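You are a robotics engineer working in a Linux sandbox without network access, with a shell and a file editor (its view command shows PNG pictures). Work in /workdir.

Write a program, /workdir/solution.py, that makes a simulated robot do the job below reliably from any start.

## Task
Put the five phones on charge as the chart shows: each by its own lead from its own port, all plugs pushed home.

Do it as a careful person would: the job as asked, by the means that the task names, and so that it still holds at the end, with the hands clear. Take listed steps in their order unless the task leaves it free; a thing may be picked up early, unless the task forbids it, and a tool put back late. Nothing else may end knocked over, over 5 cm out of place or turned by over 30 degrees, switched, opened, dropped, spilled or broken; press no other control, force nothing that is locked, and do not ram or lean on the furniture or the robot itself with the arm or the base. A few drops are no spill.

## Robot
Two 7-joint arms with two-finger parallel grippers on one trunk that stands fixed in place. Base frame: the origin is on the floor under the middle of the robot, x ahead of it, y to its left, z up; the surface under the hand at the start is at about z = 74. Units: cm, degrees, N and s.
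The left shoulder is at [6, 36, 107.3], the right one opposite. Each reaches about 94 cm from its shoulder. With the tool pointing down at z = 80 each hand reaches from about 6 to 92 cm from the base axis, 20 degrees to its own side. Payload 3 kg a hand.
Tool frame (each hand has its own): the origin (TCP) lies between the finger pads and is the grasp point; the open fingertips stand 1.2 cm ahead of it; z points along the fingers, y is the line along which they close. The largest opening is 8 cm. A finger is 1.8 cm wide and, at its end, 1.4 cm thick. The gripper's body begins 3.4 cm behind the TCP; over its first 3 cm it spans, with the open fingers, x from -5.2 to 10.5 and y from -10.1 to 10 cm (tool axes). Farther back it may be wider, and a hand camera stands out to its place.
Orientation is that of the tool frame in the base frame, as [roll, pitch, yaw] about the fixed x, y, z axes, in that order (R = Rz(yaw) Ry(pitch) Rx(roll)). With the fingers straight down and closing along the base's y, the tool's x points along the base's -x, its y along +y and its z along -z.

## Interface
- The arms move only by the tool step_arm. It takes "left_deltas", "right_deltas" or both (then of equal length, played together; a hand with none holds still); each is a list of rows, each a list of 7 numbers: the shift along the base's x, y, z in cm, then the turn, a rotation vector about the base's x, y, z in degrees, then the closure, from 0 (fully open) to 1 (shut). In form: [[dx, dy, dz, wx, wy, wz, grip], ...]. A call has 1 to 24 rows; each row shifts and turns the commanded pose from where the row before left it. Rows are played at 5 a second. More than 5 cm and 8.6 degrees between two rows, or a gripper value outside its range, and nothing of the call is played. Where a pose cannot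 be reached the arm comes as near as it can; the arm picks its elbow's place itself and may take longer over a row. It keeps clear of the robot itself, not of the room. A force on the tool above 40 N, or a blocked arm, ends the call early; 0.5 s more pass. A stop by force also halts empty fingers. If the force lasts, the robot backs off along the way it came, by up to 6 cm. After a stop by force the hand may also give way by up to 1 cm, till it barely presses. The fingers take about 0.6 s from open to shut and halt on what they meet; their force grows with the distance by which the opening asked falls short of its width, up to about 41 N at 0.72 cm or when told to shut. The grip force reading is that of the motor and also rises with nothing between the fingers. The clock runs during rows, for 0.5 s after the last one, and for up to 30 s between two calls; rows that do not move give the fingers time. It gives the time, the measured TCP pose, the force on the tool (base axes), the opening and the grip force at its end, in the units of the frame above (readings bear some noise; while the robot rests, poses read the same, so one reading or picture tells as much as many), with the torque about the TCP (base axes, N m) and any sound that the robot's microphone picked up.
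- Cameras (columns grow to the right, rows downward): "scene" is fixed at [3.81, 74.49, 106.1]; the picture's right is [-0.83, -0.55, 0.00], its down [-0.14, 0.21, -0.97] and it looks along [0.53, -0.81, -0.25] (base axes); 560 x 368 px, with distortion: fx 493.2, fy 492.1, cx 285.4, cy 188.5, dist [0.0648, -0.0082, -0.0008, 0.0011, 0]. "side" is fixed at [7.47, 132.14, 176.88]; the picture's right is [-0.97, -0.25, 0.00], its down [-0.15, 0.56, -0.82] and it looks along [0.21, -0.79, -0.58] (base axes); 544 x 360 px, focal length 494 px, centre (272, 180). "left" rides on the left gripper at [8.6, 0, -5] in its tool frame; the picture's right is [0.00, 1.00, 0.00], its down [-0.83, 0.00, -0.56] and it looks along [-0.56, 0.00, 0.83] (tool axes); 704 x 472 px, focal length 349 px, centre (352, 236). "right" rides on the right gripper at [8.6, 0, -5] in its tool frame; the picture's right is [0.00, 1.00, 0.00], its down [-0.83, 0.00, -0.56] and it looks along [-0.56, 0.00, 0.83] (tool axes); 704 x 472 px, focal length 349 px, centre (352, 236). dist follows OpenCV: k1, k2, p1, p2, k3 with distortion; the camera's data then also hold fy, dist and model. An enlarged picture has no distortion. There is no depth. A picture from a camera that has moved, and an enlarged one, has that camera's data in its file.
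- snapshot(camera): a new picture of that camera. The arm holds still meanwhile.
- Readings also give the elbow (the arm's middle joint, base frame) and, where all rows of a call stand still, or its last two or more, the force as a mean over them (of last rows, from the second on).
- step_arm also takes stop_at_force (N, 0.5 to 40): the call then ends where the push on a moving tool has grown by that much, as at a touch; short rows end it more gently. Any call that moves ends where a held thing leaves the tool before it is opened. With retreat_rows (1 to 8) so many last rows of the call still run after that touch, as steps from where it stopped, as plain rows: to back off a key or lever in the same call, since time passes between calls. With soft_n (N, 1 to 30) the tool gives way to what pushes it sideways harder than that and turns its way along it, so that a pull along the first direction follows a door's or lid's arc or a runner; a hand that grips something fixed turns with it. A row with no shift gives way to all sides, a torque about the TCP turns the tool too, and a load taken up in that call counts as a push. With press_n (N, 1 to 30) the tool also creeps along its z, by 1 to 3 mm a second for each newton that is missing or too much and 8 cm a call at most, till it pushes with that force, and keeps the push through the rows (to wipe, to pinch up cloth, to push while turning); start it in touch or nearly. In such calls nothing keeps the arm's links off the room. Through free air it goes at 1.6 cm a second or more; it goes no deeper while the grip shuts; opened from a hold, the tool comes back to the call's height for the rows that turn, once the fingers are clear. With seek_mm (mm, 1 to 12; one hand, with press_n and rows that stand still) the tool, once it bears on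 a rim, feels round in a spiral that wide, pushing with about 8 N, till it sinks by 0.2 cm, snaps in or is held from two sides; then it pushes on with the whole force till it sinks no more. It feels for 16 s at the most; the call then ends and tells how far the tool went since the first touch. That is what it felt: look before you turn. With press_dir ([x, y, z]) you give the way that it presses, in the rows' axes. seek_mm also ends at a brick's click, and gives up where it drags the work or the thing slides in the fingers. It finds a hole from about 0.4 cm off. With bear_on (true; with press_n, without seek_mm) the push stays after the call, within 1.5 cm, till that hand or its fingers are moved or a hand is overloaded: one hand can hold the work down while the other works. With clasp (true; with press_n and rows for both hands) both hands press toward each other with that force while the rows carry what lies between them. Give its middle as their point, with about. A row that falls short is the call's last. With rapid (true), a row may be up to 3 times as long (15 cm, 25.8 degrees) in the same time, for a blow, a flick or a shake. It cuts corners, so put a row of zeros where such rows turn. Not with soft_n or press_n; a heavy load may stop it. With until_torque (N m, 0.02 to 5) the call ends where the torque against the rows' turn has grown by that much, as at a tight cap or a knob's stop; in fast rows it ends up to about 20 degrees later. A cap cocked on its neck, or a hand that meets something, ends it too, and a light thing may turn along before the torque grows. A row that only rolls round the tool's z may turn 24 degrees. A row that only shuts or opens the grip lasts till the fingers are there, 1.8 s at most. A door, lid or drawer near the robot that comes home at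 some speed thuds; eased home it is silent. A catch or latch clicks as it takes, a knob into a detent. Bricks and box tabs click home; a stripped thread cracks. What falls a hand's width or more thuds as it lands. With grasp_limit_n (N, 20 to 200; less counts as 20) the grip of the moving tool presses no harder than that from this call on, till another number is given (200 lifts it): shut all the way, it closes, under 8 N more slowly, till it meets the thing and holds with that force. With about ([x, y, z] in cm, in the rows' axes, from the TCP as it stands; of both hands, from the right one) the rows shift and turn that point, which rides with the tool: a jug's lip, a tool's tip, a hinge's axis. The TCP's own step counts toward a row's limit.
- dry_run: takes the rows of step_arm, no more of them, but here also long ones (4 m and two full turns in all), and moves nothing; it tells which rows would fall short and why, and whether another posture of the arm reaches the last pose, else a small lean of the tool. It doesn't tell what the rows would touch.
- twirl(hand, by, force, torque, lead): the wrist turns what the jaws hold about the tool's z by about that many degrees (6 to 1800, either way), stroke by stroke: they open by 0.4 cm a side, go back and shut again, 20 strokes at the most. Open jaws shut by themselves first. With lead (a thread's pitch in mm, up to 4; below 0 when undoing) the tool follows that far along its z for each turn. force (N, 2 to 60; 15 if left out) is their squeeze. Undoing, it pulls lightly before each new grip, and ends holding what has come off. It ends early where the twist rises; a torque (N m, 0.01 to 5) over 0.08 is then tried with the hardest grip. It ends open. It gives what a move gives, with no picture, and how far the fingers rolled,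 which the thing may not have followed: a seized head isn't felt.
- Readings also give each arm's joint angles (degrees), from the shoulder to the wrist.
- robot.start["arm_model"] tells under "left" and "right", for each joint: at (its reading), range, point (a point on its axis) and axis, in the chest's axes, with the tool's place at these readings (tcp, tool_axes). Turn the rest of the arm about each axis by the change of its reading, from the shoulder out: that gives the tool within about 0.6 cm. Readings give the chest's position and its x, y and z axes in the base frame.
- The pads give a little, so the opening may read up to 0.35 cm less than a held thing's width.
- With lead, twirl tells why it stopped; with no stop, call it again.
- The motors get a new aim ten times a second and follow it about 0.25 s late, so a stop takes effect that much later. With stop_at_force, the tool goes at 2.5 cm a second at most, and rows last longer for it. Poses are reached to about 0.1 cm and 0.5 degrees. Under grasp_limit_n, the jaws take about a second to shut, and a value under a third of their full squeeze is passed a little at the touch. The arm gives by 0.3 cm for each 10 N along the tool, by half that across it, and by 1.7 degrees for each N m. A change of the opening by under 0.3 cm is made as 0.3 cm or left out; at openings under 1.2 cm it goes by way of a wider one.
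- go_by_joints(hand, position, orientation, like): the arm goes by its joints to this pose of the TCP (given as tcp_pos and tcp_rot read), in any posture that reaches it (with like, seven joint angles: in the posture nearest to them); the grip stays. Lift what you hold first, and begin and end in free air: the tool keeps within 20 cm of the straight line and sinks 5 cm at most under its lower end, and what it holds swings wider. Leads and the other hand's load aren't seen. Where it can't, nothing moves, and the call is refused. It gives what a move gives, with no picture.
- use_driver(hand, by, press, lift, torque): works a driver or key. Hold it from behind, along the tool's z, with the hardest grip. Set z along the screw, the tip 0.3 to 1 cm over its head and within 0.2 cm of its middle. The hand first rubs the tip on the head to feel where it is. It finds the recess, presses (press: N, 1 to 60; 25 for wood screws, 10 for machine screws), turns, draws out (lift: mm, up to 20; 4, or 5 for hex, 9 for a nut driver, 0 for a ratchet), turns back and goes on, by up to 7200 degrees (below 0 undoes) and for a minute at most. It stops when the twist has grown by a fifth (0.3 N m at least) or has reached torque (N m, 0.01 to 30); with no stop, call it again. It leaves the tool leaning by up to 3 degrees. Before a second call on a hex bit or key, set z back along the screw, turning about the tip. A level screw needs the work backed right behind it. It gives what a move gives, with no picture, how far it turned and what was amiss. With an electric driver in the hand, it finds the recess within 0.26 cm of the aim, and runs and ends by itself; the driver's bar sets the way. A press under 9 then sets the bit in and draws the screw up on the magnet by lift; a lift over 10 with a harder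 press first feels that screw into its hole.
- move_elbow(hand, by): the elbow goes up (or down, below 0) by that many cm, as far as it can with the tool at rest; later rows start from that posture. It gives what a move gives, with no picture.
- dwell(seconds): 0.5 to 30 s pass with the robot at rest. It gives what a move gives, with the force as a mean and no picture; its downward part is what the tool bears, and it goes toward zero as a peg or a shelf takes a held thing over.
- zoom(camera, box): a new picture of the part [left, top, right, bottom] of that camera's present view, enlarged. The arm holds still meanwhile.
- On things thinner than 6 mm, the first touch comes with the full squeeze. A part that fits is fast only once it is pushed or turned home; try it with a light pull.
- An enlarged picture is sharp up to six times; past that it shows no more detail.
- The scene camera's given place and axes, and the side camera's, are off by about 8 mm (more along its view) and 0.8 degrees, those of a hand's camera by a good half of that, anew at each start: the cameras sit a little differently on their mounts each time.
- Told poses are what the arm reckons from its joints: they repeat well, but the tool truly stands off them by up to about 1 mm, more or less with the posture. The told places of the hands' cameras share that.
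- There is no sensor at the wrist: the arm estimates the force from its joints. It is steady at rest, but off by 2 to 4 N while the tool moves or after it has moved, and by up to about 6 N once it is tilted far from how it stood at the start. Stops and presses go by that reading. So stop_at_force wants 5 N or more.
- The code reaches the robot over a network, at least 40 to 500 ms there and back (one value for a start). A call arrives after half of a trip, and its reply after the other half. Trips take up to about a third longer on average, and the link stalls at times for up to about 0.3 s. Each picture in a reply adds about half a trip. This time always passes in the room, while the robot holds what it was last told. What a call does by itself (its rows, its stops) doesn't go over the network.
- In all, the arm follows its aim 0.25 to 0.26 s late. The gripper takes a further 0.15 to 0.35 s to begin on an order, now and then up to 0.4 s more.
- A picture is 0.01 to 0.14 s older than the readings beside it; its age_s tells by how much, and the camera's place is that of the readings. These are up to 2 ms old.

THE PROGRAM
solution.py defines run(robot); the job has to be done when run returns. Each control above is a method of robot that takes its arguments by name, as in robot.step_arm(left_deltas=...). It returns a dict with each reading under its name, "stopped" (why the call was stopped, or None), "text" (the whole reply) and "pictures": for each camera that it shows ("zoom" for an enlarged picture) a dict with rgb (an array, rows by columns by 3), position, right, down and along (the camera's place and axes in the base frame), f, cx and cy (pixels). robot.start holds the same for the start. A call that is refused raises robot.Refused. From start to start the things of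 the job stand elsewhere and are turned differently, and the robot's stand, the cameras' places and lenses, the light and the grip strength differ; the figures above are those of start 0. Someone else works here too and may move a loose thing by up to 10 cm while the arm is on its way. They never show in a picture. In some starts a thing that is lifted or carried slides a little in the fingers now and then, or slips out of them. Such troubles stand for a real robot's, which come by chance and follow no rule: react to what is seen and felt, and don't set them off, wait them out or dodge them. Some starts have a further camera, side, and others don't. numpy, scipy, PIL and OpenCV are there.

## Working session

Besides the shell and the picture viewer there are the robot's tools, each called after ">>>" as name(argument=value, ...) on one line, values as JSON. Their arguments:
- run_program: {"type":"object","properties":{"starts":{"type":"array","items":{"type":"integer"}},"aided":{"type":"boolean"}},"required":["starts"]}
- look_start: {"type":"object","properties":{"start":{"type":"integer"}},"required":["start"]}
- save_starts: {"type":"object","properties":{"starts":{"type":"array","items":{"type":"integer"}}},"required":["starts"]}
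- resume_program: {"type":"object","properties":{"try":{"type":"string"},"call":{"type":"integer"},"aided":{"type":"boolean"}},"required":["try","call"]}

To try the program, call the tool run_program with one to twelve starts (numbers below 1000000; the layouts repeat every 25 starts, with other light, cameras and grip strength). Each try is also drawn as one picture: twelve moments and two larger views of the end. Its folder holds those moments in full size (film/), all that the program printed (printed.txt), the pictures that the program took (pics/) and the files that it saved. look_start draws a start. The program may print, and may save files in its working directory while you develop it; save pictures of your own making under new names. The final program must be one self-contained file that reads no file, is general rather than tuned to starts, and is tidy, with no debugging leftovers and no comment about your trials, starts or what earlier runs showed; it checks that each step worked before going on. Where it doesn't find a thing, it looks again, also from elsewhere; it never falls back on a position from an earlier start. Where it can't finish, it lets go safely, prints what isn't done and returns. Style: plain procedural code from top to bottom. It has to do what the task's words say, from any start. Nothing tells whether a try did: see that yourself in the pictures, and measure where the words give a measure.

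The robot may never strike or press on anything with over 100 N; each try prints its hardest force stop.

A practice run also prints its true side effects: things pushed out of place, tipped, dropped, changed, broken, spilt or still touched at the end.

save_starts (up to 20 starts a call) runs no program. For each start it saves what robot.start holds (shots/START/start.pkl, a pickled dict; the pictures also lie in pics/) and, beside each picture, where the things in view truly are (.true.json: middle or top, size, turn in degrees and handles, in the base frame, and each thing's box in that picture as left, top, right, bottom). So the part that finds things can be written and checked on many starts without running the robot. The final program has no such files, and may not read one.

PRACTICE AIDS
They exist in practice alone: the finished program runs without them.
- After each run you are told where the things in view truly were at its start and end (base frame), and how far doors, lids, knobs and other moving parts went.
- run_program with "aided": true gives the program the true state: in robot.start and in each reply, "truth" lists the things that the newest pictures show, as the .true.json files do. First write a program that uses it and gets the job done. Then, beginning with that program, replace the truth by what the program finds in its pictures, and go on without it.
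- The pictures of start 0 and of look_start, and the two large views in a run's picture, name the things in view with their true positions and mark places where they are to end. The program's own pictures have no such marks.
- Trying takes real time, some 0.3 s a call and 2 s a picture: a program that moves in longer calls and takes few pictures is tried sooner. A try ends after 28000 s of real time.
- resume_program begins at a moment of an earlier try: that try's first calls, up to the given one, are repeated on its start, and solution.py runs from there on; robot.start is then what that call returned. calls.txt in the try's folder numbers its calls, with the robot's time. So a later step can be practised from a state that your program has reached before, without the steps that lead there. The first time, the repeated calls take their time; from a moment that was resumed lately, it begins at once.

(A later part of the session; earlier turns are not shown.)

```bash
cd /workdir && python3 lay.py; for s in 1802 1923 2024 1515; do echo == $s; grep -E "TURN|SHORT|STOPPED|ELBOW|front" runs/018_start$s/log.txt | awk '{ $1=""; $2=""; print }' | cut -c1-230 | grep -B1 -E "SHORT|STOPPED|ELBOW|front" | grep -v '^--' | awk '!seen[$0]++' | head -22; done
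```

```text
 0 f 56.5 y  0.0 b( -5.8,-19) ( -3.2, 34) p( -1.7, 20) ( -0.7,-32) w(-20.3,-30) (-25.2, 23) o(-17.3,  6) (-13.6,-46) g(-26.6,  8) (-24.3,-44) 
 1 f 56.5 y 10.0 b(  0.7,-27) ( -1.8, 25) p( -9.0, 13) ( -6.4,-40) w(-20.6,-18) (-24.6, 34) o(-14.9, 17) (-13.4,-35) g(-23.5, 12) (-21.5,-40) 
 2 f 51.5 y  5.0 b( -2.8,-18) (-14.3, 34) p( -7.0, 18) ( -4.2,-35) w(-14.7,-29) (-15.3, 23) o(-16.9, 15) (-11.6,-37) g(-22.3, 22) (-20.9,-31) 
 3 f 56.5 y 10.0 b(-14.3,-22) (-14.6, 29) p( -0.8, 16) ( -5.8,-36) w(-21.9,-22) (-11.4, 29) o( -5.5, 23) ( -7.4,-30) g(-25.3, 13) (-22.7,-40) 
 4 f 61.5 y  5.0 b(-11.5,-23) ( -7.2, 30) p( -9.9,  8) ( -2.3,-44) w( -8.0,-40) (-19.9, 11) o( -0.5, 21) (-11.2,-30) g(-21.8, 18) (-24.2,-34) 
 5 f 61.5 y 10.0 b( -6.5,-25) (-13.7, 26) p(-10.2, 17) ( -8.2,-35) w(-22.3,-29) (-17.4, 23) o( -6.2, 10) (-17.2,-41) g(-17.5, 11) (-13.5,-41) 
 6 f 56.5 y  5.0 b(-10.6,-28) (-16.5, 24) p( -5.7, 14) (-12.8,-38) w( -6.1,-21) (-16.7, 31) o( -5.4, 20) (-18.1,-31) g(-25.0,  3) (-11.5,-48) 
 7 f 66.5 y -5.0 b( -7.3,-29) (-10.1, 23) p( -8.3, 15) (-12.8,-37) w(-23.1,-21) (-17.1, 31) o(-20.2, 24) (-18.5,-28) g(-14.5, 23) (-22.8,-29) 
 8 f 61.5 y 15.0 b(-11.4,-24) ( -7.6, 28) p(-10.4, 17) ( -0.9,-34) w(-21.7,-26) (-22.6, 27) o(-16.4, 26) ( -5.2,-24) g(-26.1, 13) (-26.5,-40) 
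 9 f 66.5 y 15.0 b(-14.5,-27) ( -8.1, 24) p(-10.6, 17) (-11.0,-36) w(-18.9,-42) (-22.1, 10) o(-16.8, 18) (-16.9,-34) g(-11.9, 26) (-22.5,-25) 
10 f 61.5 y  5.0 b( -6.6,-26) (-15.1, 26) p( -4.0, 25) (  0.7,-28) w( -5.0,-18) (-12.4, 34) o( -5.5, 15) (-11.4,-37) g(-24.3, 11) (-25.4,-41) 
11 f 66.5 y 10.0 b( -7.8,-22) ( -8.0, 28) p(-10.0, 11) ( -1.4,-40) w(-19.3,-20) (-12.7, 32) o(-16.8, 26) (-15.9,-26) g(-24.9, 10) (-26.1,-42) 
12 f 61.5 y  0.0 b( -2.3,-32) ( -2.6, 20) p( -7.8, 20) ( -8.3,-33) w(-23.1,-26) (-24.1, 25) o( -1.0, 10) (-11.0,-41) g(-25.1, 16) (-20.6,-36) 
13 f 66.5 y  5.0 b( -6.2,-24) (-14.5, 27) p( -9.4, 21) ( -4.3,-31) w(-12.0,-38) ( -6.4, 14) o(-24.5, 25) (-17.9,-27) g(-26.9,  7) (-22.1,-45) 
14 f 61.5 y 10.0 b(-12.6,-39) ( -5.3, 13) p(-16.4, 25) ( -4.4,-26) w(-19.0,-25) (-21.1, 28) o(-18.1, 14) (-20.5,-38) g(-24.8, 12) (-23.9,-40) 
15 f 51.5 y -5.0 b(  0.4,-41) ( -2.4, 11) p(-12.1, 28) ( -7.9,-24) w(-10.8,-38) ( -7.6, 15) o( -5.1, 26) ( -2.7,-26) g(-22.5,  6) (-15.5,-46) 
16 f 61.5 y  0.0 b(-11.3,-19) ( -9.1, 34) p( -3.3, 22) ( -0.1,-30) w(-26.2,-29) (-19.9, 23) o(  0.5, 12) ( -9.7,-39) g(-16.0, 22) (-21.1,-30) 
17 f 51.5 y  0.0 b( -0.9,-21) ( -7.1, 31) p(-14.6, 28) ( -8.0,-23) w(-11.2,-39) (-20.5, 13) o( -8.4, 26) (-14.4,-26) g(-17.8, 22) (-19.4,-30) 
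18 f 71.5 y  5.0 b( -3.0,-24) (-13.6, 27) p( -4.5, 19) (-11.8,-33) w(-14.3,-21) ( -8.5, 30) o( -3.9, 28) ( -6.6,-24) g(-24.3,  9) (-16.5,-43) 
19 f 51.5 y -5.0 b(-13.4,-36) (-11.5, 16) p( -3.0, 24) ( -7.3,-28) w(-20.5,-18) ( -9.6, 33) o( -3.5,  6) (-10.0,-46) g(-22.7, 13) (-21.1,-39) 
20 f 61.5 y  5.0 b(-14.7,-29) ( -6.9, 23) p( -4.1, 13) (  0.0,-39) w( -7.2,-29) (-14.2, 22) o(-16.9,  6) (-11.3,-47) g(-26.1,  8) (-22.2,-44) 
21 f 71.5 y  0.0 b(-13.9,-18) ( -6.1, 33) p( -3.0, 14) ( -1.0,-38) w(-26.3,-30) (-24.0, 23) o(-14.2, 19) (-11.1,-33) g(-25.9,  5) (-13.3,-46) 
22 f 56.5 y  0.0 b(-12.6,-24) ( -6.8, 28) p( -3.5, 21) ( -5.0,-31) w(-10.2,-36) ( -6.7, 16) o(-19.0, 28) (-18.2,-25) g(-23.3,  8) (-19.0,-44) 
23 f 51.5 y 15.0 b( -4.2,-36) ( -5.0, 16) p( -0.1, 26) ( -7.3,-25) w(-18.1,-24) (-24.0, 29) o(-18.9, 26) (-14.1,-27) g(-24.1,  7) (-16.0,-45) 
24 f 51.5 y 10.0 b( -4.9,-26) ( -9.7, 26) p( -5.5, 22) ( -8.6,-30) w(-19.8,-28) (-25.2, 24) o( -4.3,  5) (-11.9,-46) g(-15.7, 17) (-23.3,-33) 
== 1802
  front 51.359124880303916 -1.8832569742417498 22.30000000000033
  TURN ('green', 'flat') left try 1
  SHORT left hand out of reach, approached as far as the arm can: row 13 (row 13: joint 4 at its end (1 is at the shoulder); short by 0.7 cm and 3.0 degrees)
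  ELBOW left [-11.7, 8.62, 106.7] [30.6, 29.08, 90.88]
  SHORT left hand out of reach, approached as far as the arm can: row 1 (row 1: joint 4 at its end (1 is at the shoulder); short by 4.2 cm and 5.0 degrees)
  ELBOW left [-11.68, 8.59, 106.81] [30.58, 29.05, 90.89]
  SHORT left hand out of reach, approached as far as the arm can: row 2 (row 2: the arm would meet the robot's body; short by 0.7 cm and 2.0 degrees)
  ELBOW left [-11.71, 8.7, 104.89] [30.56, 29.1, 90.59]
  TURN ('green', 'flat') left try 2
  SHORT left hand out of reach, approached as far as the arm can: row 13 (row 13: the arm would meet the robot's body; short by 0.9 cm and 4.0 degrees)
  ELBOW left [-11.7, 8.61, 106.39] [30.54, 29.06, 91.01]
  SHORT left hand out of reach, approached as far as the arm can: row 1 (row 1: joint 4 at its end (1 is at the shoulder); short by 4.3 cm and 5.0 degrees)
  ELBOW left [-11.69, 8.51, 106.4] [30.54, 29.06, 91.0]
  ELBOW left [-12.19, 9.19, 103.71] [30.6, 29.0, 90.07]
  TURN ('green', 'flat') left try 3
  ELBOW left [-11.88, 8.69, 107.29] [30.56, 29.03, 90.92]
  SHORT left hand out of reach, approached as far as the arm can: row 1 (row 1: the arm would meet the robot's body; short by 4.1 cm and 5.0 degrees)
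  ELBOW left [-11.6, 8.5, 106.01] [30.55, 29.01, 90.85]
  SHORT left hand out of reach, approached as far as the arm can: row 2 (row 2: the arm would meet the robot's body; short by 0.6 cm and 2.0 degrees)
  ELBOW left [-11.71, 8.71, 104.68] [30.55, 29.02, 90.62]
  TURN ('pink', 'flat') left try 1
  STOPPED stopped in row 5 (left hand): the force on the tool passed its limit at 40 N (the readings are from after the stop); the commanded
== 1923
  front 51.22752243303831 8.417660350537858 22.400000000000333
  TURN ('green', 'flat') left try 1
  SHORT left hand out of reach, approached as far as the arm can: row 13 (row 13: joint 2, 4 at its end (1 is at the shoulder); short by 1.2 cm and 6.0 degrees)
  ELBOW left [-13.8, 10.2, 104.39] [29.46, 26.36, 91.86]
  SHORT left hand out of reach, approached as far as the arm can: row 1 (row 1: joint 2, 4 at its end (1 is at the shoulder); short by 2.9 cm and 6.0 degrees)
  ELBOW left [-13.89, 10.3, 104.31] [29.5, 26.24, 91.57]
  ELBOW left [-14.99, 11.31, 103.49] [29.58, 26.24, 90.03]
  TURN ('green', 'flat') left try 2
  SHORT left hand out of reach, approached as far as the arm can: row 13 (row 13: joint 2, 4 at its end (1 is at the shoulder); short by 1.3 cm and 6.0 degrees)
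  ELBOW left [-13.6, 10.1, 104.4] [29.44, 26.35, 91.89]
  ELBOW left [-13.69, 10.2, 104.27] [29.47, 26.31, 91.54]
  ELBOW left [-15.2, 11.5, 103.2] [29.54, 26.25, 90.05]
  TURN ('green', 'flat') left try 3
  SHORT left hand out of reach, approached as far as the arm can: row 13 (row 13: joint 2, 4 at its end (1 is at the shoulder); short by 1.1 cm and 5.0 degrees)
  ELBOW left [-13.7, 10.08, 104.4] [29.4, 26.37, 91.82]
  SHORT left hand out of reach, approached as far as the arm can: row 1 (row 1: joint 2, 4 at its end (1 is at the shoulder); short by 2.9 cm and 5.0 degrees)
  ELBOW left [-13.89, 10.2, 104.39] [29.39, 26.31, 91.49]
  ELBOW left [-15.29, 11.6, 103.21] [29.53, 26.22, 90.01]
  STOPPED stopped in row 5 (left hand): the force on the tool passed its limit at 40 N (the readings are from after the stop); the commanded
  TURN ('green', 'flat') left try 4
  ELBOW left [-13.51, 10.01, 104.5] [29.47, 26.45, 91.87]
  SHORT left hand out of reach, approached as far as the arm can: row 1 (row 1: joint 2, 4 at its end (1 is at the shoulder); short by 3.1 cm and 6.0 degrees)
== 2024
  front 51.3491700900765 3.456289986481167 22.400000000000333
  TURN ('green', 'flat') left try 1
  STOPPED stopped in row 5 (left hand): the force on the tool passed its limit at 40 N (the readings are from after the stop); the commanded
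  TURN ('orange', 'flat') left try 4
  STOPPED stopped in row 2 (left hand): the force on the tool passed its limit at 40 N (the readings are from after the stop); the commanded
  TURN ('white', 'oval') left try 1
  SHORT left hand out of reach, approached as far as the arm can: row 12 (row 12: joint 2, 4 at its end (1 is at the shoulder); short by 1.5 cm and 6.0 degrees)
  ELBOW left [-3.1, 4.69, 104.99] [29.81, 34.81, 92.73]
  SHORT left hand out of reach, approached as far as the arm can: row 1 (row 1: joint 2, 4 at its end (1 is at the shoulder); short by 2.7 cm and 6.0 degrees)
  ELBOW left [-3.1, 4.69, 104.99] [29.82, 34.83, 92.56]
  SHORT left hand out of reach, approached as far as the arm can: row 2 (row 2: joint 2, 4 at its end (1 is at the shoulder); short by 2.3 cm and 6.0 degrees)
  ELBOW left [-3.4, 4.8, 104.7] [30.01, 34.89, 92.26]
  TURN ('white', 'oval') left try 2
  SHORT left hand out of reach, approached as far as the arm can: row 12 (row 12: joint 2, 4 at its end (1 is at the shoulder); short by 0.5 cm and 2.0 degrees)
  ELBOW left [-3.9, 4.99, 105.03] [29.81, 34.36, 92.88]
  SHORT left hand out of reach, approached as far as the arm can: row 1 (row 1: joint 2, 4 at its end (1 is at the shoulder); short by 2.8 cm and 6.0 degrees)
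  ELBOW left [-3.78, 4.89, 104.89] [29.9, 34.37, 92.68]
  SHORT left hand out of reach, approached as far as the arm can: row 2 (row 2: joint 2, 4 at its end (1 is at the shoulder); short by 2.5 cm and 6.0 degrees)
  ELBOW left [-3.7, 4.92, 105.0] [29.97, 34.44, 92.53]
  TURN ('white', 'oval') left try 3
  ELBOW left [-3.39, 4.79, 105.01] [29.9, 34.83, 92.8]
  ELBOW left [-3.39, 4.79, 105.01] [29.9, 34.79, 92.6]
== 1515
  front 51.524474239411546 -11.79137962846552 22.700000000000337
  TURN ('blue', 'flat') right try 2
  STOPPED stopped in row 1 (right hand): the force on the tool passed its limit at 40 N (the readings are from after the stop); the commande
  TURN ('white', 'flat') left try 3
  SHORT left hand out of reach, approached as far as the arm can: row 4 (row 4: the arm would meet the other arm; short by 1.4 cm and 7.0 degrees)
  TURN ('green', 'oval') right try 1
  SHORT right hand out of reach, approached as far as the arm can: row 11 (row 11: joint 2, 4 at its end (1 is at the shoulder); short by 1.5 cm and 6.0 degrees)
  ELBOW right [-3.59, -4.89, 104.7] [29.82, -34.9, 92.32]
  SHORT right hand out of reach, approached as far as the arm can: row 1 (row 1: joint 2, 4 at its end (1 is at the shoulder); short by 3.3 cm and 6.0 degrees)
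  ELBOW right [-3.39, -4.81, 104.79] [29.84, -34.89, 92.13]
  SHORT right hand out of reach, approached as far as the arm can: row 2 (row 2: joint 2, 4 at its end (1 is at the shoulder); short by 2.0 cm and 6.0 degrees)
  ELBOW right [-3.51, -4.9, 104.6] [29.94, -34.95, 92.02]
  TURN ('green', 'oval') right try 2
  SHORT right hand out of reach, approached as far as the arm can: row 11 (row 11: joint 2, 4 at its end (1 is at the shoulder); short by 1.6 cm and 6.0 degrees)
  ELBOW right [-3.49, -4.91, 104.82] [29.74, -34.91, 92.41]
  SHORT right hand out of reach, approached as far as the arm can: row 1 (row 1: joint 2, 4 at its end (1 is at the shoulder); short by 2.5 cm and 5.0 degrees)
  ELBOW right [-3.6, -4.91, 104.7] [29.82, -34.89, 92.21]
  SHORT right hand out of reach, approached as far as the arm can: row 2 (row 2: joint 2, 4 at its end (1 is at the shoulder); short by 2.0 cm and 5.0 degrees)
  ELBOW right [-3.7, -4.88, 104.59] [29.93, -34.96, 92.01]
  TURN ('green', 'oval') right try 3
  ELBOW right [-3.61, -4.9, 104.89] [29.84, -34.89, 92.42]
  ELBOW right [-3.72, -4.9, 104.79] [29.85, -34.86, 92.23]
```

```bash
cd /workdir && python3 -c "
import pickle,pprint
s=pickle.load(open('shots/2/start.pkl','rb'))
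pprint.pprint(s['arm_model'],width=200,compact=True); print([k for k in s]); print(s['text'][:1500])"
```

```text
{'left': {'at': [9.52, 8.54, 4.02, 107.55, -0.68, 63.89, 13.87],
          'axis': [[0.0, 0.0, -1.0], [0.1654, 0.9862, 0.0], [-0.1464, 0.0246, -0.9889], [0.2334, 0.9723, -0.0104], [-0.8723, 0.2142, 0.4395], [0.2385, 0.9711, 0.0002], [-0.0008, -0.0001, 1.0]],
          'point': [[6.0, 36.0, 0.0], [6.0, 36.0, 0.0], [10.63, 35.22, 31.25], [18.56, 33.31, 30.03], [55.6, 24.31, 20.56], [55.6, 24.31, 20.56], [64.15, 22.21, 9.87]],
          'range': [[-164.0, 164.0], [-99.0, 99.0], [-164.0, 164.0], [6.0, 174.0], [-164.0, 164.0], [-33.0, 179.0], [-209.0, 119.0]],
          'slides': [False, False, False, False, False, False, False],
          'tcp': [64.16, 22.21, -0.13],
          'tool_axes': [[-1.0, -0.0013, -0.0008], [-0.0013, 1.0, 0.0], [0.0008, 0.0001, -1.0]]},
 'right': {'at': [5.08, 2.43, 3.8, 115.96, -0.16, 61.67, 8.89],
           'axis': [[0.0, 0.0, 1.0], [-0.0885, 0.9961, 0.0], [0.0422, 0.0038, 0.9991], [-0.1544, 0.988, 0.0028], [0.869, 0.1371, -0.4754], [-0.1556, 0.9878, 0.0004], [-0.0011, 0.0003, -1.0]],
           'point': [[6.0, -36.0, 0.0], [6.0, -36.0, 0.0], [7.33, -35.88, 31.57], [15.48, -34.61, 31.22], [52.73, -28.76, 20.22], [52.73, -28.76, 20.22], [61.41, -27.38, 9.51]],
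           'range': [[-164.0, 164.0], [-99.0, 99.0], [-164.0, 164.0], [6.0, 174.0], [-164.0, 164.0], [-33.0, 179.0], [-209.0, 119.0]],
           'slides': [False, False, False, False, False, False, False],
           'tcp': [61.4, -27.38, -0.49],
           'tool_axes': [[-1.0, -0.0011, 0.0011], [-0.0011, 1.0, 0.0003], [-0.0011, 0.0003, -1.0]]}}
['stopped', 'text', 't', 'left_tcp_pos', 'left_tcp_rot', 'left_force', 'left_wrist_torque', 'left_gripper_width', 'left_gripper_force', 'left_joint angles', 'left_elbow', 'right_tcp_pos', 'right_tcp_rot', 'right_force', 'right_wrist_torque', 'right_gripper_width', 'right_gripper_force', 'right_joint angles', 'right_elbow', 'chest position', 'chest axes', 'pictures', 'arm_model']
t: 0.0
left_tcp_pos: [64.15, 22.24, 107.17]
left_tcp_rot: [-180.0, 0.0, -179.9]
left_force: [0.0, 0.0, 0.0]
left_wrist_torque: [0.0, 0.0, 0.0]
left_gripper_width: 8.01
left_gripper_force: 0.0
left_joint angles: [9.5, 8.5, 4.0, 107.6, -0.7, 63.9, 13.9]
left_elbow: [18.49, 33.27, 137.3]
right_tcp_pos: [61.43, -27.35, 106.81]
right_tcp_rot: [180.0, -0.1, -179.9]
right_force: [0.0, 0.0, 0.0]
right_wrist_torque: [0.0, 0.0, 0.0]
right_gripper_width: 8.01
right_gripper_force: 0.0
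right_joint angles: [5.1, 2.4, 3.8, 116.0, -0.2, 61.7, 8.9]
right_elbow: [15.49, -34.6, 138.5]
chest position: [0.0, -0.01, 107.29]
chest axes: [[1.0, 0.0004, 0.0], [-0.0004, 1.0, 0.0], [0.0, 0.0, 1.0]]
```

```bash
cd /workdir && awk -F'[][ ]' '$2>=184 && $2<=200' runs/018_start2024/log.txt | cut -c1-260; ls runs/018_start2024 | head -30 | tr '\n' ' '; sed -n 186,198p runs/018_start2024/calls.txt | cut -c1-250; cat ov.py | head -40
```

```text
[186 281] overview seated 5 w(-20,-22,-70,1.6) g(-24,-29,-99,1.4) p(-8,-26,-85,1.4) o(-12,-40,-104,1.4) w(-25,31,101,1.2)
[186 281] TURN ('white', 'oval') left try 5
[187 281]       STOPPED stopped in row 2 (right hand): the arm was blocked; the commanded pose is now the measured one
[188 284]       SHORT left hand out of reach, approached as far as the arm can: row 11 (row 11: joint 2, 4 at its end (1 is at the shoulder); short by 1.5 cm and 5.0 degrees)
[188 284]       ELBOW left [-3.49, 4.99, 103.49] [30.62, 33.92, 88.65]
[189 287]       SHORT left hand out of reach, approached as far as the arm can: row 2 (row 2: joint 2, 4 at its end (1 is at the shoulder); short by 1.1 cm and 7.0 degrees)
[189 287]       ELBOW left [-3.92, 5.08, 103.21] [30.81, 33.83, 88.96]
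[192 291] overview seated 5 w(-20,-22,-70,1.6) p(-8,-26,-85,1.4) g(-24,-29,-99,1.4) o(-12,-40,-104,1.4) w(-25,31,99,1.2)
[192 291] TURN ('white', 'flat') right try 1
[193 291]       STOPPED stopped in row 4 (right hand): the arm was blocked; the commanded pose is now the measured one
[194 293]       STOPPED stopped in row 2 (right hand): the arm was blocked (forearm on something outside); the commanded pose is now the measured one
[198 298] overview seated 5 w(-20,-22,-72,1.6) p(-8,-26,-85,1.4) g(-24,-29,-99,1.4) o(-12,-40,-102,1.4) w(-25,31,100,1.2)
[198 298] TURN ('white', 'flat') right try 2
[199 298]       STOPPED stopped in row 3 (right hand): the arm was blocked (forearm on something outside); the commanded pose is now the measured one
[200 301]       STOPPED stopped in row 4 (right hand): the arm was blocked (forearm on something outside); the commanded pose is now the measured one
calls.txt film film.png log.txt p002_left.pkl p003_right.pkl p010_left.pkl p011_right.pkl p013_left.pkl p014_right.pkl p017_left.pkl p019_left.pkl p021_left.pkl p022_right.pkl p025_left.pkl p034_left.pkl p037_left.pkl p039_left.pkl p045_left.pkl p046_right.pkl p055_left.pkl p056_right.pkl p059_left.pkl p065_left.pkl p066_right.pkl p077_left.pkl p078_right.pkl p081_left.pkl p086_left.pkl p089_left.pkl 186 281.2 s snapshot
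187 284.1 s step_arm
188 287.0 s step_arm
189 288.1 s step_arm
190 290.9 s step_arm
191 291.1 s snapshot
192 291.3 s snapshot
193 293.4 s step_arm
194 294.2 s step_arm
195 295.9 s step_arm
196 297.5 s step_arm
197 297.7 s snapshot
198 297.9 s snapshot
import sys,pickle,glob,cv2,numpy as np
exec(open('src/a_head.py').read())
from mont import mont
def ortho(l,r,step=0.15):
    fx,y0=l['fx'],l['y0']
    xs=fx+np.arange(6,-32,-step); ys=y0+np.arange(48,-60,-step)
    P=grid_points(xs,ys,74.4)
    a=sample(l['rgb'],project(l,P)); b=sample(r['rgb'],project(r,P))
    im=np.where((P[...,1:2]>y0-6),a,b)
    return np.nan_to_num(im).astype(np.uint8)[:,:,::-1].copy()
if __name__=='__main__':
    D=sys.argv[1]; ims=[]
    fs=sorted(glob.glob(D+'/o*_left.pkl'))
    if len(sys.argv)>2: fs=[fs[int(k)] for k in sys.argv[2].split(',')]
    for f in fs:
        im=ortho(pickle.load(open(f,'rb')),pickle.load(open(f.replace('_left','_right'),'rb')))
        cv2.putText(im,f[-12:-9],(4,16),0,0.5,(0,0,255),1); ims.append(im)
    cv2.imwrite('view/a.png',mont(ims,2,1))
```

View /workdir/runs/018_start2024/film.png

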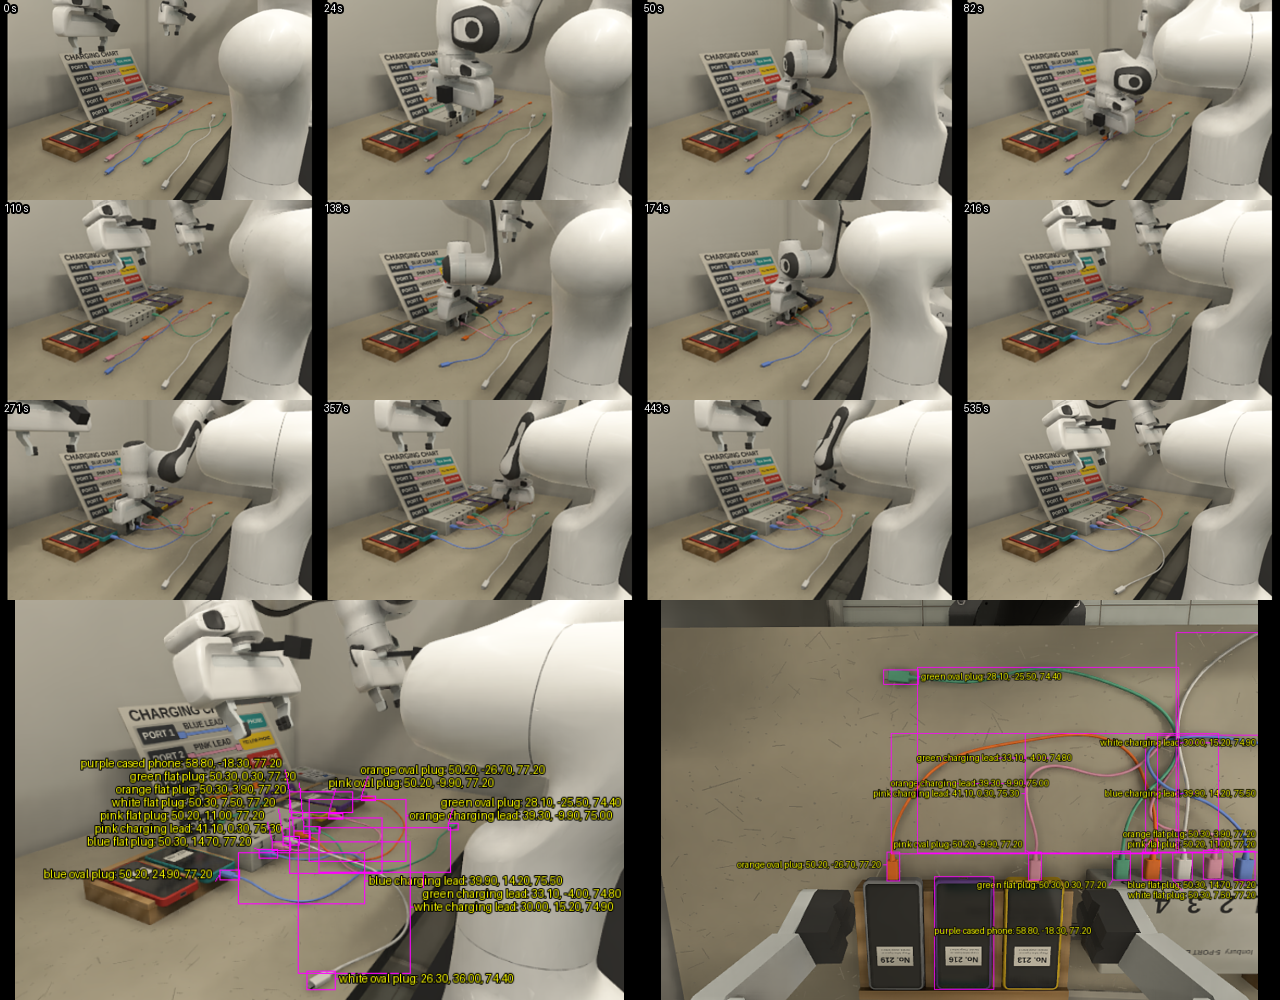

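```bash
cd /workdir && awk -F'[][ ]' '$2>=160 && $2<=187' runs/018_start2024/log.txt | cut -c1-200; ls runs/018_start2024/film; tail -5 runs/018_start2024/printed.txt | cut -c1-600
```

```text
[160 239]       SHORT left hand out of reach, approached as far as the arm can: row 1 (row 1: joint 2, 4 at its end (1 is at the shoulder); short by 2.7 cm and 6.0 degrees)
[160 239]       ELBOW left [-3.09, 4.68, 105.0] [29.99, 34.79, 92.69]
[161 240]       SHORT left hand out of reach, approached as far as the arm can: row 2 (row 2: joint 2, 4 at its end (1 is at the shoulder); short by 2.4 cm and 6.0 degrees)
[161 240]       ELBOW left [-3.5, 4.89, 104.7] [30.08, 34.78, 92.39]
[164 244] overview seated 4 b(-5,-19,-42,1.8) w(-20,-22,-72,1.6) p(-8,-27,-85,1.4) g(-24,-29,-99,1.4) o(-12,-40,-102,1.4) w(-25,31,101,1.2)
[164 244] TURN ('blue', 'flat') right try 1
[171 256]    lower [ -5.36 -19.21   1.3  -42.     0.     0.  ] left 0.02
[172 257]    width 1.51
[173 257]    fit [ 0.22 -0.03 -0.73 -0.5   0.  ] [(([ 0.38, -0.06, -0.79]), 0)]
[173 257]    held (array([ 0.31, -0.03, -0.84, -0.5 ]), -0.11) 25.1
[178 265]    fit [ 0.32 -0.03 -0.8   0.    0.  ] [(([ 0.25, -0.03, -0.78]), 0)]
[178 265]    socket [0.06 0.01] 4.3
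[178 265]    aim [-0.04  0.02  0.06  0.47]
[180 271]    push 20 False [ 0.44 -0.03 -0.01] 1.51
[181 275]    push 30 True [ 1.01  0.03 -0.04] 1.51
[186 281] overview seated 5 w(-20,-22,-70,1.6) g(-24,-29,-99,1.4) p(-8,-26,-85,1.4) o(-12,-40,-104,1.4) w(-25,31,101,1.2)
[186 281] TURN ('white', 'oval') left try 5
[187 281]       STOPPED stopped in row 2 (right hand): the arm was blocked; the commanded pose is now the measured one
00_0s.png
01_24s.png
02_50s.png
03_82s.png
04_110s.png
05_138s.png
06_174s.png
07_216s.png
08_271s.png
09_357s.png
10_443s.png
11_535s.png
Not done: the oval plug of the white lead is not in its socket.
Not done: the oval plug of the green lead is not in its socket.
seated 8 turns 34 t 534.5 real 764
```

```bash
cd /workdir && cat > ov.py <<'EOF'
# ov.py RUN [call,call,...] [cols] : top views at overviews
import sys,pickle,glob,cv2,numpy as np,re
exec(open('src/a_head.py').read())
from mont import mont
def ortho(l,r,st,step=0.17):
    xs=st['front']+np.arange(5,-31,-step); ys=st['middle']+np.arange(50,-50,-step)
    P=grid_points(xs,ys,74.4)
    a=sample(l['rgb'],project(l,P)); b=sample(r['rgb'],project(r,P))
    im=np.where((P[...,1:2]>st['middle']),a,b)
    return np.nan_to_num(im).astype(np.uint8)[:,:,::-1].copy()
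if __name__=='__main__':
    D=sys.argv[1]; ims=[]
    ns=[int(f[-7:-4]) for f in sorted(glob.glob(D+'/s???.pkl'))]
    if len(sys.argv)>2 and sys.argv[2]!='all': ns=[int(k) for k in sys.argv[2].split(',')]
    for n in ns:
        st=pickle.load(open(f'{D}/s{n:03d}.pkl','rb'))
        im=ortho(pickle.load(open(f'{D}/p{n-1:03d}_left.pkl','rb')),pickle.load(open(f'{D}/p{n:03d}_right.pkl','rb')),st)
        cv2.putText(im,str(n),(4,16),0,0.5,(0,0,255),1); ims.append(im)
    cv2.imwrite('view/a.png',mont(ims,int(sys.argv[3]) if len(sys.argv)>3 else 2,1))
EOF
python3 ov.py runs/018_start1515 22,85,119,132,173,184,207,223,239,255,274,289
```

```text
(no output)
```

View /workdir/view/a.png

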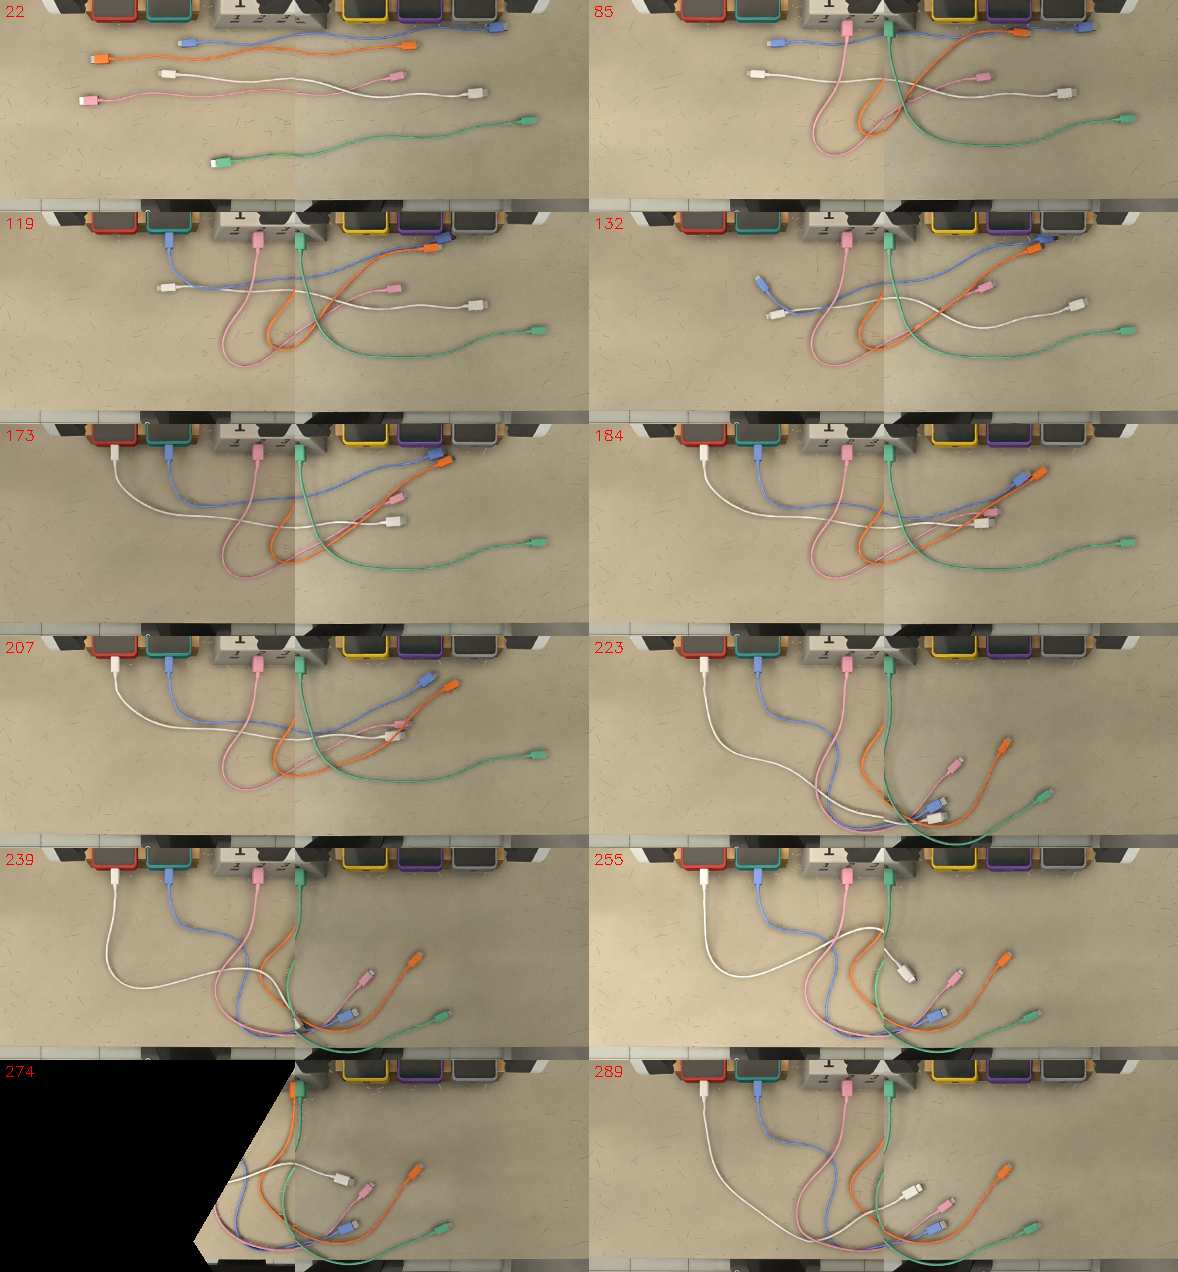

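```bash
cd /workdir && for s in 1301 1515 1802; do echo == $s; grep -B5 -E "HEARD" runs/018_start$s/log.txt | grep -E "DRAG|hold|width|HEARD|TURN|STOP" | cut -c1-150; done; echo; grep -h -B4 "force on the tool passed" runs/018_start*/log.txt | grep -E "DRAG|hold|lower|width|STOP|push|FLAT|aim" | cut -c1-110 | head -70
```

```text
== 1301
[177 256] DRAG blue [  0.28 -20.4    0.6 ]
[177 256]    hold ('left', 'pinch', array([-11.44,  12.26,   1.2 , 110.3 ,   0.  ,   0.  ]))
[184 269]    width 0.18
[186 274]       HEARD pop
== 1515
[119 174] DRAG white [-7.78 21.55  0.6 ]
[119 174]    hold ('left', 'pinch', array([-7.63, 18.31,  1.2 , 89.12,  0.  ,  0.  ]))
[126 187]    width 0.3
[127 187]       HEARD pop
[386 614] DRAG blue [-0.37 21.41  0.6 ]
[386 614]    hold ('right', 'pinch', array([-14.93,   8.22,   1.2 ,  -3.8 ,   0.  ,   0.  ]))
[395 627]    width 0.24
[396 627]       HEARD pop
[398 633]       HEARD pop, pop
[401 638] DRAG white [-4.57  2.16  0.6 ]
[401 638]    hold ('right', 'pinch', array([-7.73,  1.46,  1.2 , 13.38,  0.  ,  0.  ]))
[409 652]    width 0.22
[410 652]       HEARD pop
[540 853]    width 1.49
[542 853]       HEARD pop
[650 1010] DRAG pink [-5.42  1.    0.6 ]
[650 1010]    hold ('right', 'pinch', array([-8.99,  6.71,  1.2 , 22.57,  0.  ,  0.  ]))
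[658 1020]       STOPPED stopped in row 1 (right hand): the force on the tool passed its limit at 40 N (the readings are from after the stop); the com
[658 1021]    width 0.22
[659 1021]       HEARD pop
[662 1030]       HEARD pop
== 1802
[364 629] DRAG orange [-6.66  0.3   0.6 ]
[364 629]    hold ('left', 'pinch', array([-19.16,   2.31,   1.2 ,  53.02,   0.  ,   0.  ]))
[372 642]    width 0.2
[373 642]       HEARD pop
[425 727] DRAG white [-0.81  2.55  0.6 ]
[425 727]    hold ('left', 'pinch', array([-8.15,  3.86,  1.2 , -4.78,  0.  ,  0.  ]))
[432 741]    width 0.2
[433 741]       HEARD pop

[72 102]    lower [ -0.88 -16.21   1.3    0.    22.     0.  ] left 0.49
[77 109] DRAG pink [-1.49 26.35  0.6 ]
[77 109]    hold ('right', 'hook', array([ -0.74, -16.45,   1.45,   0.  ,  22.  ,   0.  ]))
[83 118]       STOPPED stopped in row 5 (right hand): the force on the tool passed its limit at 40 N (the read
[53 75] DRAG orange [-3.26 16.02  0.6 ]
[53 75]    hold ('right', 'pinch', array([ -6.14, -10.82,   1.2 ,  88.51,   0.  ,   0.  ]))
[59 88]    lower [ -6.14 -10.82   1.05  88.51   0.     0.  ] left 0.19
[61 89]       STOPPED stopped in row 1 (right hand): the force on the tool passed its limit at 40 N (the readi
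[207 327] DRAG blue [ -2.45 -22.41   0.6 ]
[207 327]    hold ('right', 'pinch', array([ -4.53, -19.77,   1.2 , -55.03,   0.  ,   0.  ]))
[213 338]    lower [ -4.53 -19.77   1.05 -55.03   0.     0.  ] left 0.17
[215 339]       STOPPED stopped in row 1 (right hand): the force on the tool passed its limit at 40 N (the rea
[650 1010] DRAG pink [-5.42  1.    0.6 ]
[650 1010]    hold ('right', 'pinch', array([-8.99,  6.71,  1.2 , 22.57,  0.  ,  0.  ]))
[656 1020]    lower [-8.99  6.71  1.05 22.57  0.    0.  ] left 0.18
[658 1020]       STOPPED stopped in row 1 (right hand): the force on the tool passed its limit at 40 N (the re
[763 1184]    width 0.22
[769 1192] DRAG blue [-20.08  10.74   0.6 ]
[769 1192]    hold ('left', 'pinch', array([-21.76,  13.66,   1.2 , -81.41,   0.  ,   0.  ]))
[775 1200]       STOPPED stopped in row 5 (left hand): the force on the tool passed its limit at 40 N (the rea
[813 1259] DRAG pink [-4.16  4.38  0.6 ]
[813 1259]    hold ('left', 'pinch', array([ -9.64,  12.11,   1.2 , -44.67,   0.  ,   0.  ]))
[818 1269]    lower [ -9.64  12.11   1.05 -44.67   0.     0.  ] left 0.17
[820 1271]    width 0.0
[821 1271]       STOPPED stopped in row 1 (left hand): the force on the tool passed its limit at 40 N (the rea
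[862 1335]    lower [-10.73   6.38   1.3   13.     0.     0.  ] left 0.28
[863 1341]    width 1.65
[866 1344]    width 0.84
[869 1348]    width 0.19
[872 1355]       STOPPED stopped in row 2 (right hand): the force on the tool passed its limit at 40 N (the re
[904 1408]    width 1.19
[908 1412]    width 0.0
[910 1416]       STOPPED stopped in row 19 (right hand): the force on the tool passed its limit at 40 N (the r
[194 341]    lower [ -1.29 -11.41   1.3    0.    22.     0.  ] left 0.52
[199 349] DRAG pink [ -0.71 -33.05   0.6 ]
[199 349]    hold ('right', 'pinch', array([ -3.88, -21.72,   1.2 , -70.25,   0.  ,   0.  ]))
[205 363]       STOPPED stopped in row 5 (right hand): the force on the tool passed its limit at 40 N (the rea
[56 84]    push 20 True [ 1.06  0.01 -0.07] 1.47
[67 102]    lower [-6.88 24.13  1.3  90.    0.    0.  ] left 0.51
[68 102]       STOPPED stopped in row 5 (left hand): the force on the tool passed its limit at 40 N (the readi
[216 365]    aim [ 0.09  0.01  0.07 -0.11]
[218 373]    push 20 True [ 1.02  0.07 -0.07] 1.47
[220 375]       STOPPED stopped in row 3 (right hand): the force on the tool passed its limit at 40 N (the rea
[43 62] DRAG orange [-19.33  30.9    0.6 ]
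[43 62]    hold ('left', 'pinch', array([-18.68,  29.16,   1.2 , -87.14,   0.  ,   0.  ]))
[50 74]       STOPPED stopped in row 5 (left hand): the force on the tool passed its limit at 40 N (the readin
[41 50]    push 20 True [ 1.   -0.07 -0.04] 1.48
[46 55] DRAG orange [-4.2  12.05  0.6 ]
[46 55]    hold ('left', 'hook', array([-3.17,  7.7 ,  1.45,  0.  , 22.  ,  0.  ]))
[51 63]       STOPPED stopped in row 5 (left hand): the force on the tool passed its limit at 40 N (the readin
[111 162]    aim [ 0.05 -0.03  0.02 -0.11]
[113 168]    push 20 False [ 0.32 -0.03 -0.02] 1.51
[114 172]    push 30 True [ 1.05 -0.03 -0.1 ] 1.51
[116 174]       STOPPED stopped in row 2 (left hand): the force on the tool passed its limit at 40 N (the read
```

View /workdir/start0/pics/000_side.png

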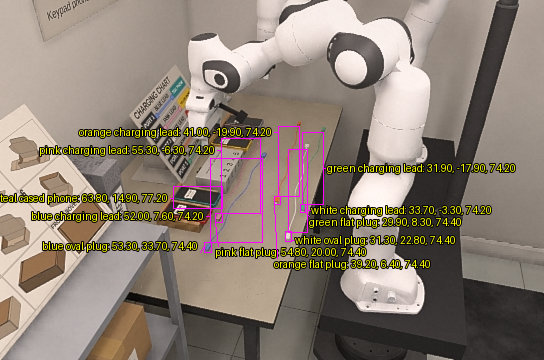

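```bash
cd /workdir && cat > exp3.py <<'EOF'
def run(robot):
    job=new_job(robot); job.front,job.middle=51.5,3.3
    def rep(tag,hand,ok):
        r=job.reading; print(tag,hand[0],ok,np.round(r[hand+'_joint angles']).astype(int),np.round(r[hand+'_elbow']).astype(int),file=DEV.log,flush=True)
    for hand in HANDS:
        other=HANDS[hand=='left']; s=SIDE[hand]
        move(job,other,pose_at([50,-30*s,122])); rep('park',other,1)
        for x,y in ((40,10),(29,5),(40,36),(28,-28),(28,-38)):
            move(job,hand,pose_at([42,y*s,96]))
            b=bearing([x-6,y*s-36*s])
            for yaw in (0,90,125,0,-90,-125,0):
                ok=move(job,hand,pose_at([x,y*s,84],yaw*s)); rep(f'{x},{y} yaw {yaw} rel {s*(yaw*s-b):.0f}',hand,ok)
            move(job,hand,pose_at([42,y*s,96]))
        move(job,hand,pose_at([50,22*s,105])); rep('back',hand,1)
EOF
python3 build.py dev exp3.py
```

```text
1264 lines
```

>>> run_program(starts=[2024], aided=true)

```text
start 2024: the program ran to its end; ended at 218 s after 94 calls; force stops 0; side effects: none; picture: runs/019_start2024/film.png
truly, at the start (base frame, cm): blue charging lead middle [43.9, 10.4, 74.3]; blue flat plug middle [46.6, -15.6, 74.4], turned -172.0 degrees; blue oval plug middle [41.8, 36.3, 74.4], turned 4.0 degrees; pink charging lead middle [43.9, 5.8, 74.3]; pink flat plug middle [46.1, 31.6, 74.4], turned 4.0 degrees; pink oval plug middle [42.9, -20.0, 74.5], turned -170.0 degrees; white charging lead middle [28.2, 7.5, 74.3]; white flat plug middle [31.7, -18.3, 74.4], turned -168.0 degrees; white oval plug middle [26.3, 33.6, 74.4], turned 8.0 degrees; orange charging lead middle [43.3, -10.5, 74.2]; orange flat plug middle [47.2, 15.4, 74.4], turned -1.0 degrees; orange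 oval plug middle [39.6, -36.4, 74.4], turned 170.0 degrees; green charging lead middle [31.7, 1.8, 74.2]; green flat plug middle [35.8, 27.2, 74.4], turned -8.0 degrees; green oval plug middle [28.2, -23.1, 74.4], turned -168.0 degrees; teal cased phone middle [58.8, 24.9, 77.2], turned -90.0 degrees
truly, at the end (base frame, cm): blue charging lead middle [43.9, 10.4, 74.3]; blue flat plug middle [46.6, -15.6, 74.4], turned -172.0 degrees; blue oval plug middle [41.8, 36.3, 74.4], turned 4.0 degrees; pink charging lead middle [43.9, 5.8, 74.3]; pink flat plug middle [46.1, 31.6, 74.4], turned 4.0 degrees; pink oval plug middle [42.9, -20.0, 74.5], turned -170.0 degrees; white charging lead middle [28.2, 7.5, 74.3]; white flat plug middle [31.7, -18.3, 74.4], turned -168.0 degrees; white oval plug middle [26.3, 33.6, 74.4], turned 8.0 degrees; orange charging lead middle [43.3, -10.5, 74.2]; orange flat plug middle [47.2, 15.4, 74.4], turned -1.0 degrees; orange oval plug middle [39.6, -36.4, 74.4], turned 170.0 degrees; green charging lead middle [31.7, 1.8, 74.2]; green flat plug middle [35.8, 27.2, 74.4], turned -8.0 degrees; green oval plug middle [28.2, -23.1, 74.4], turned -168.0 degrees; purple cased phone middle [58.8, -18.3, 77.2], turned -90.0 degrees
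```

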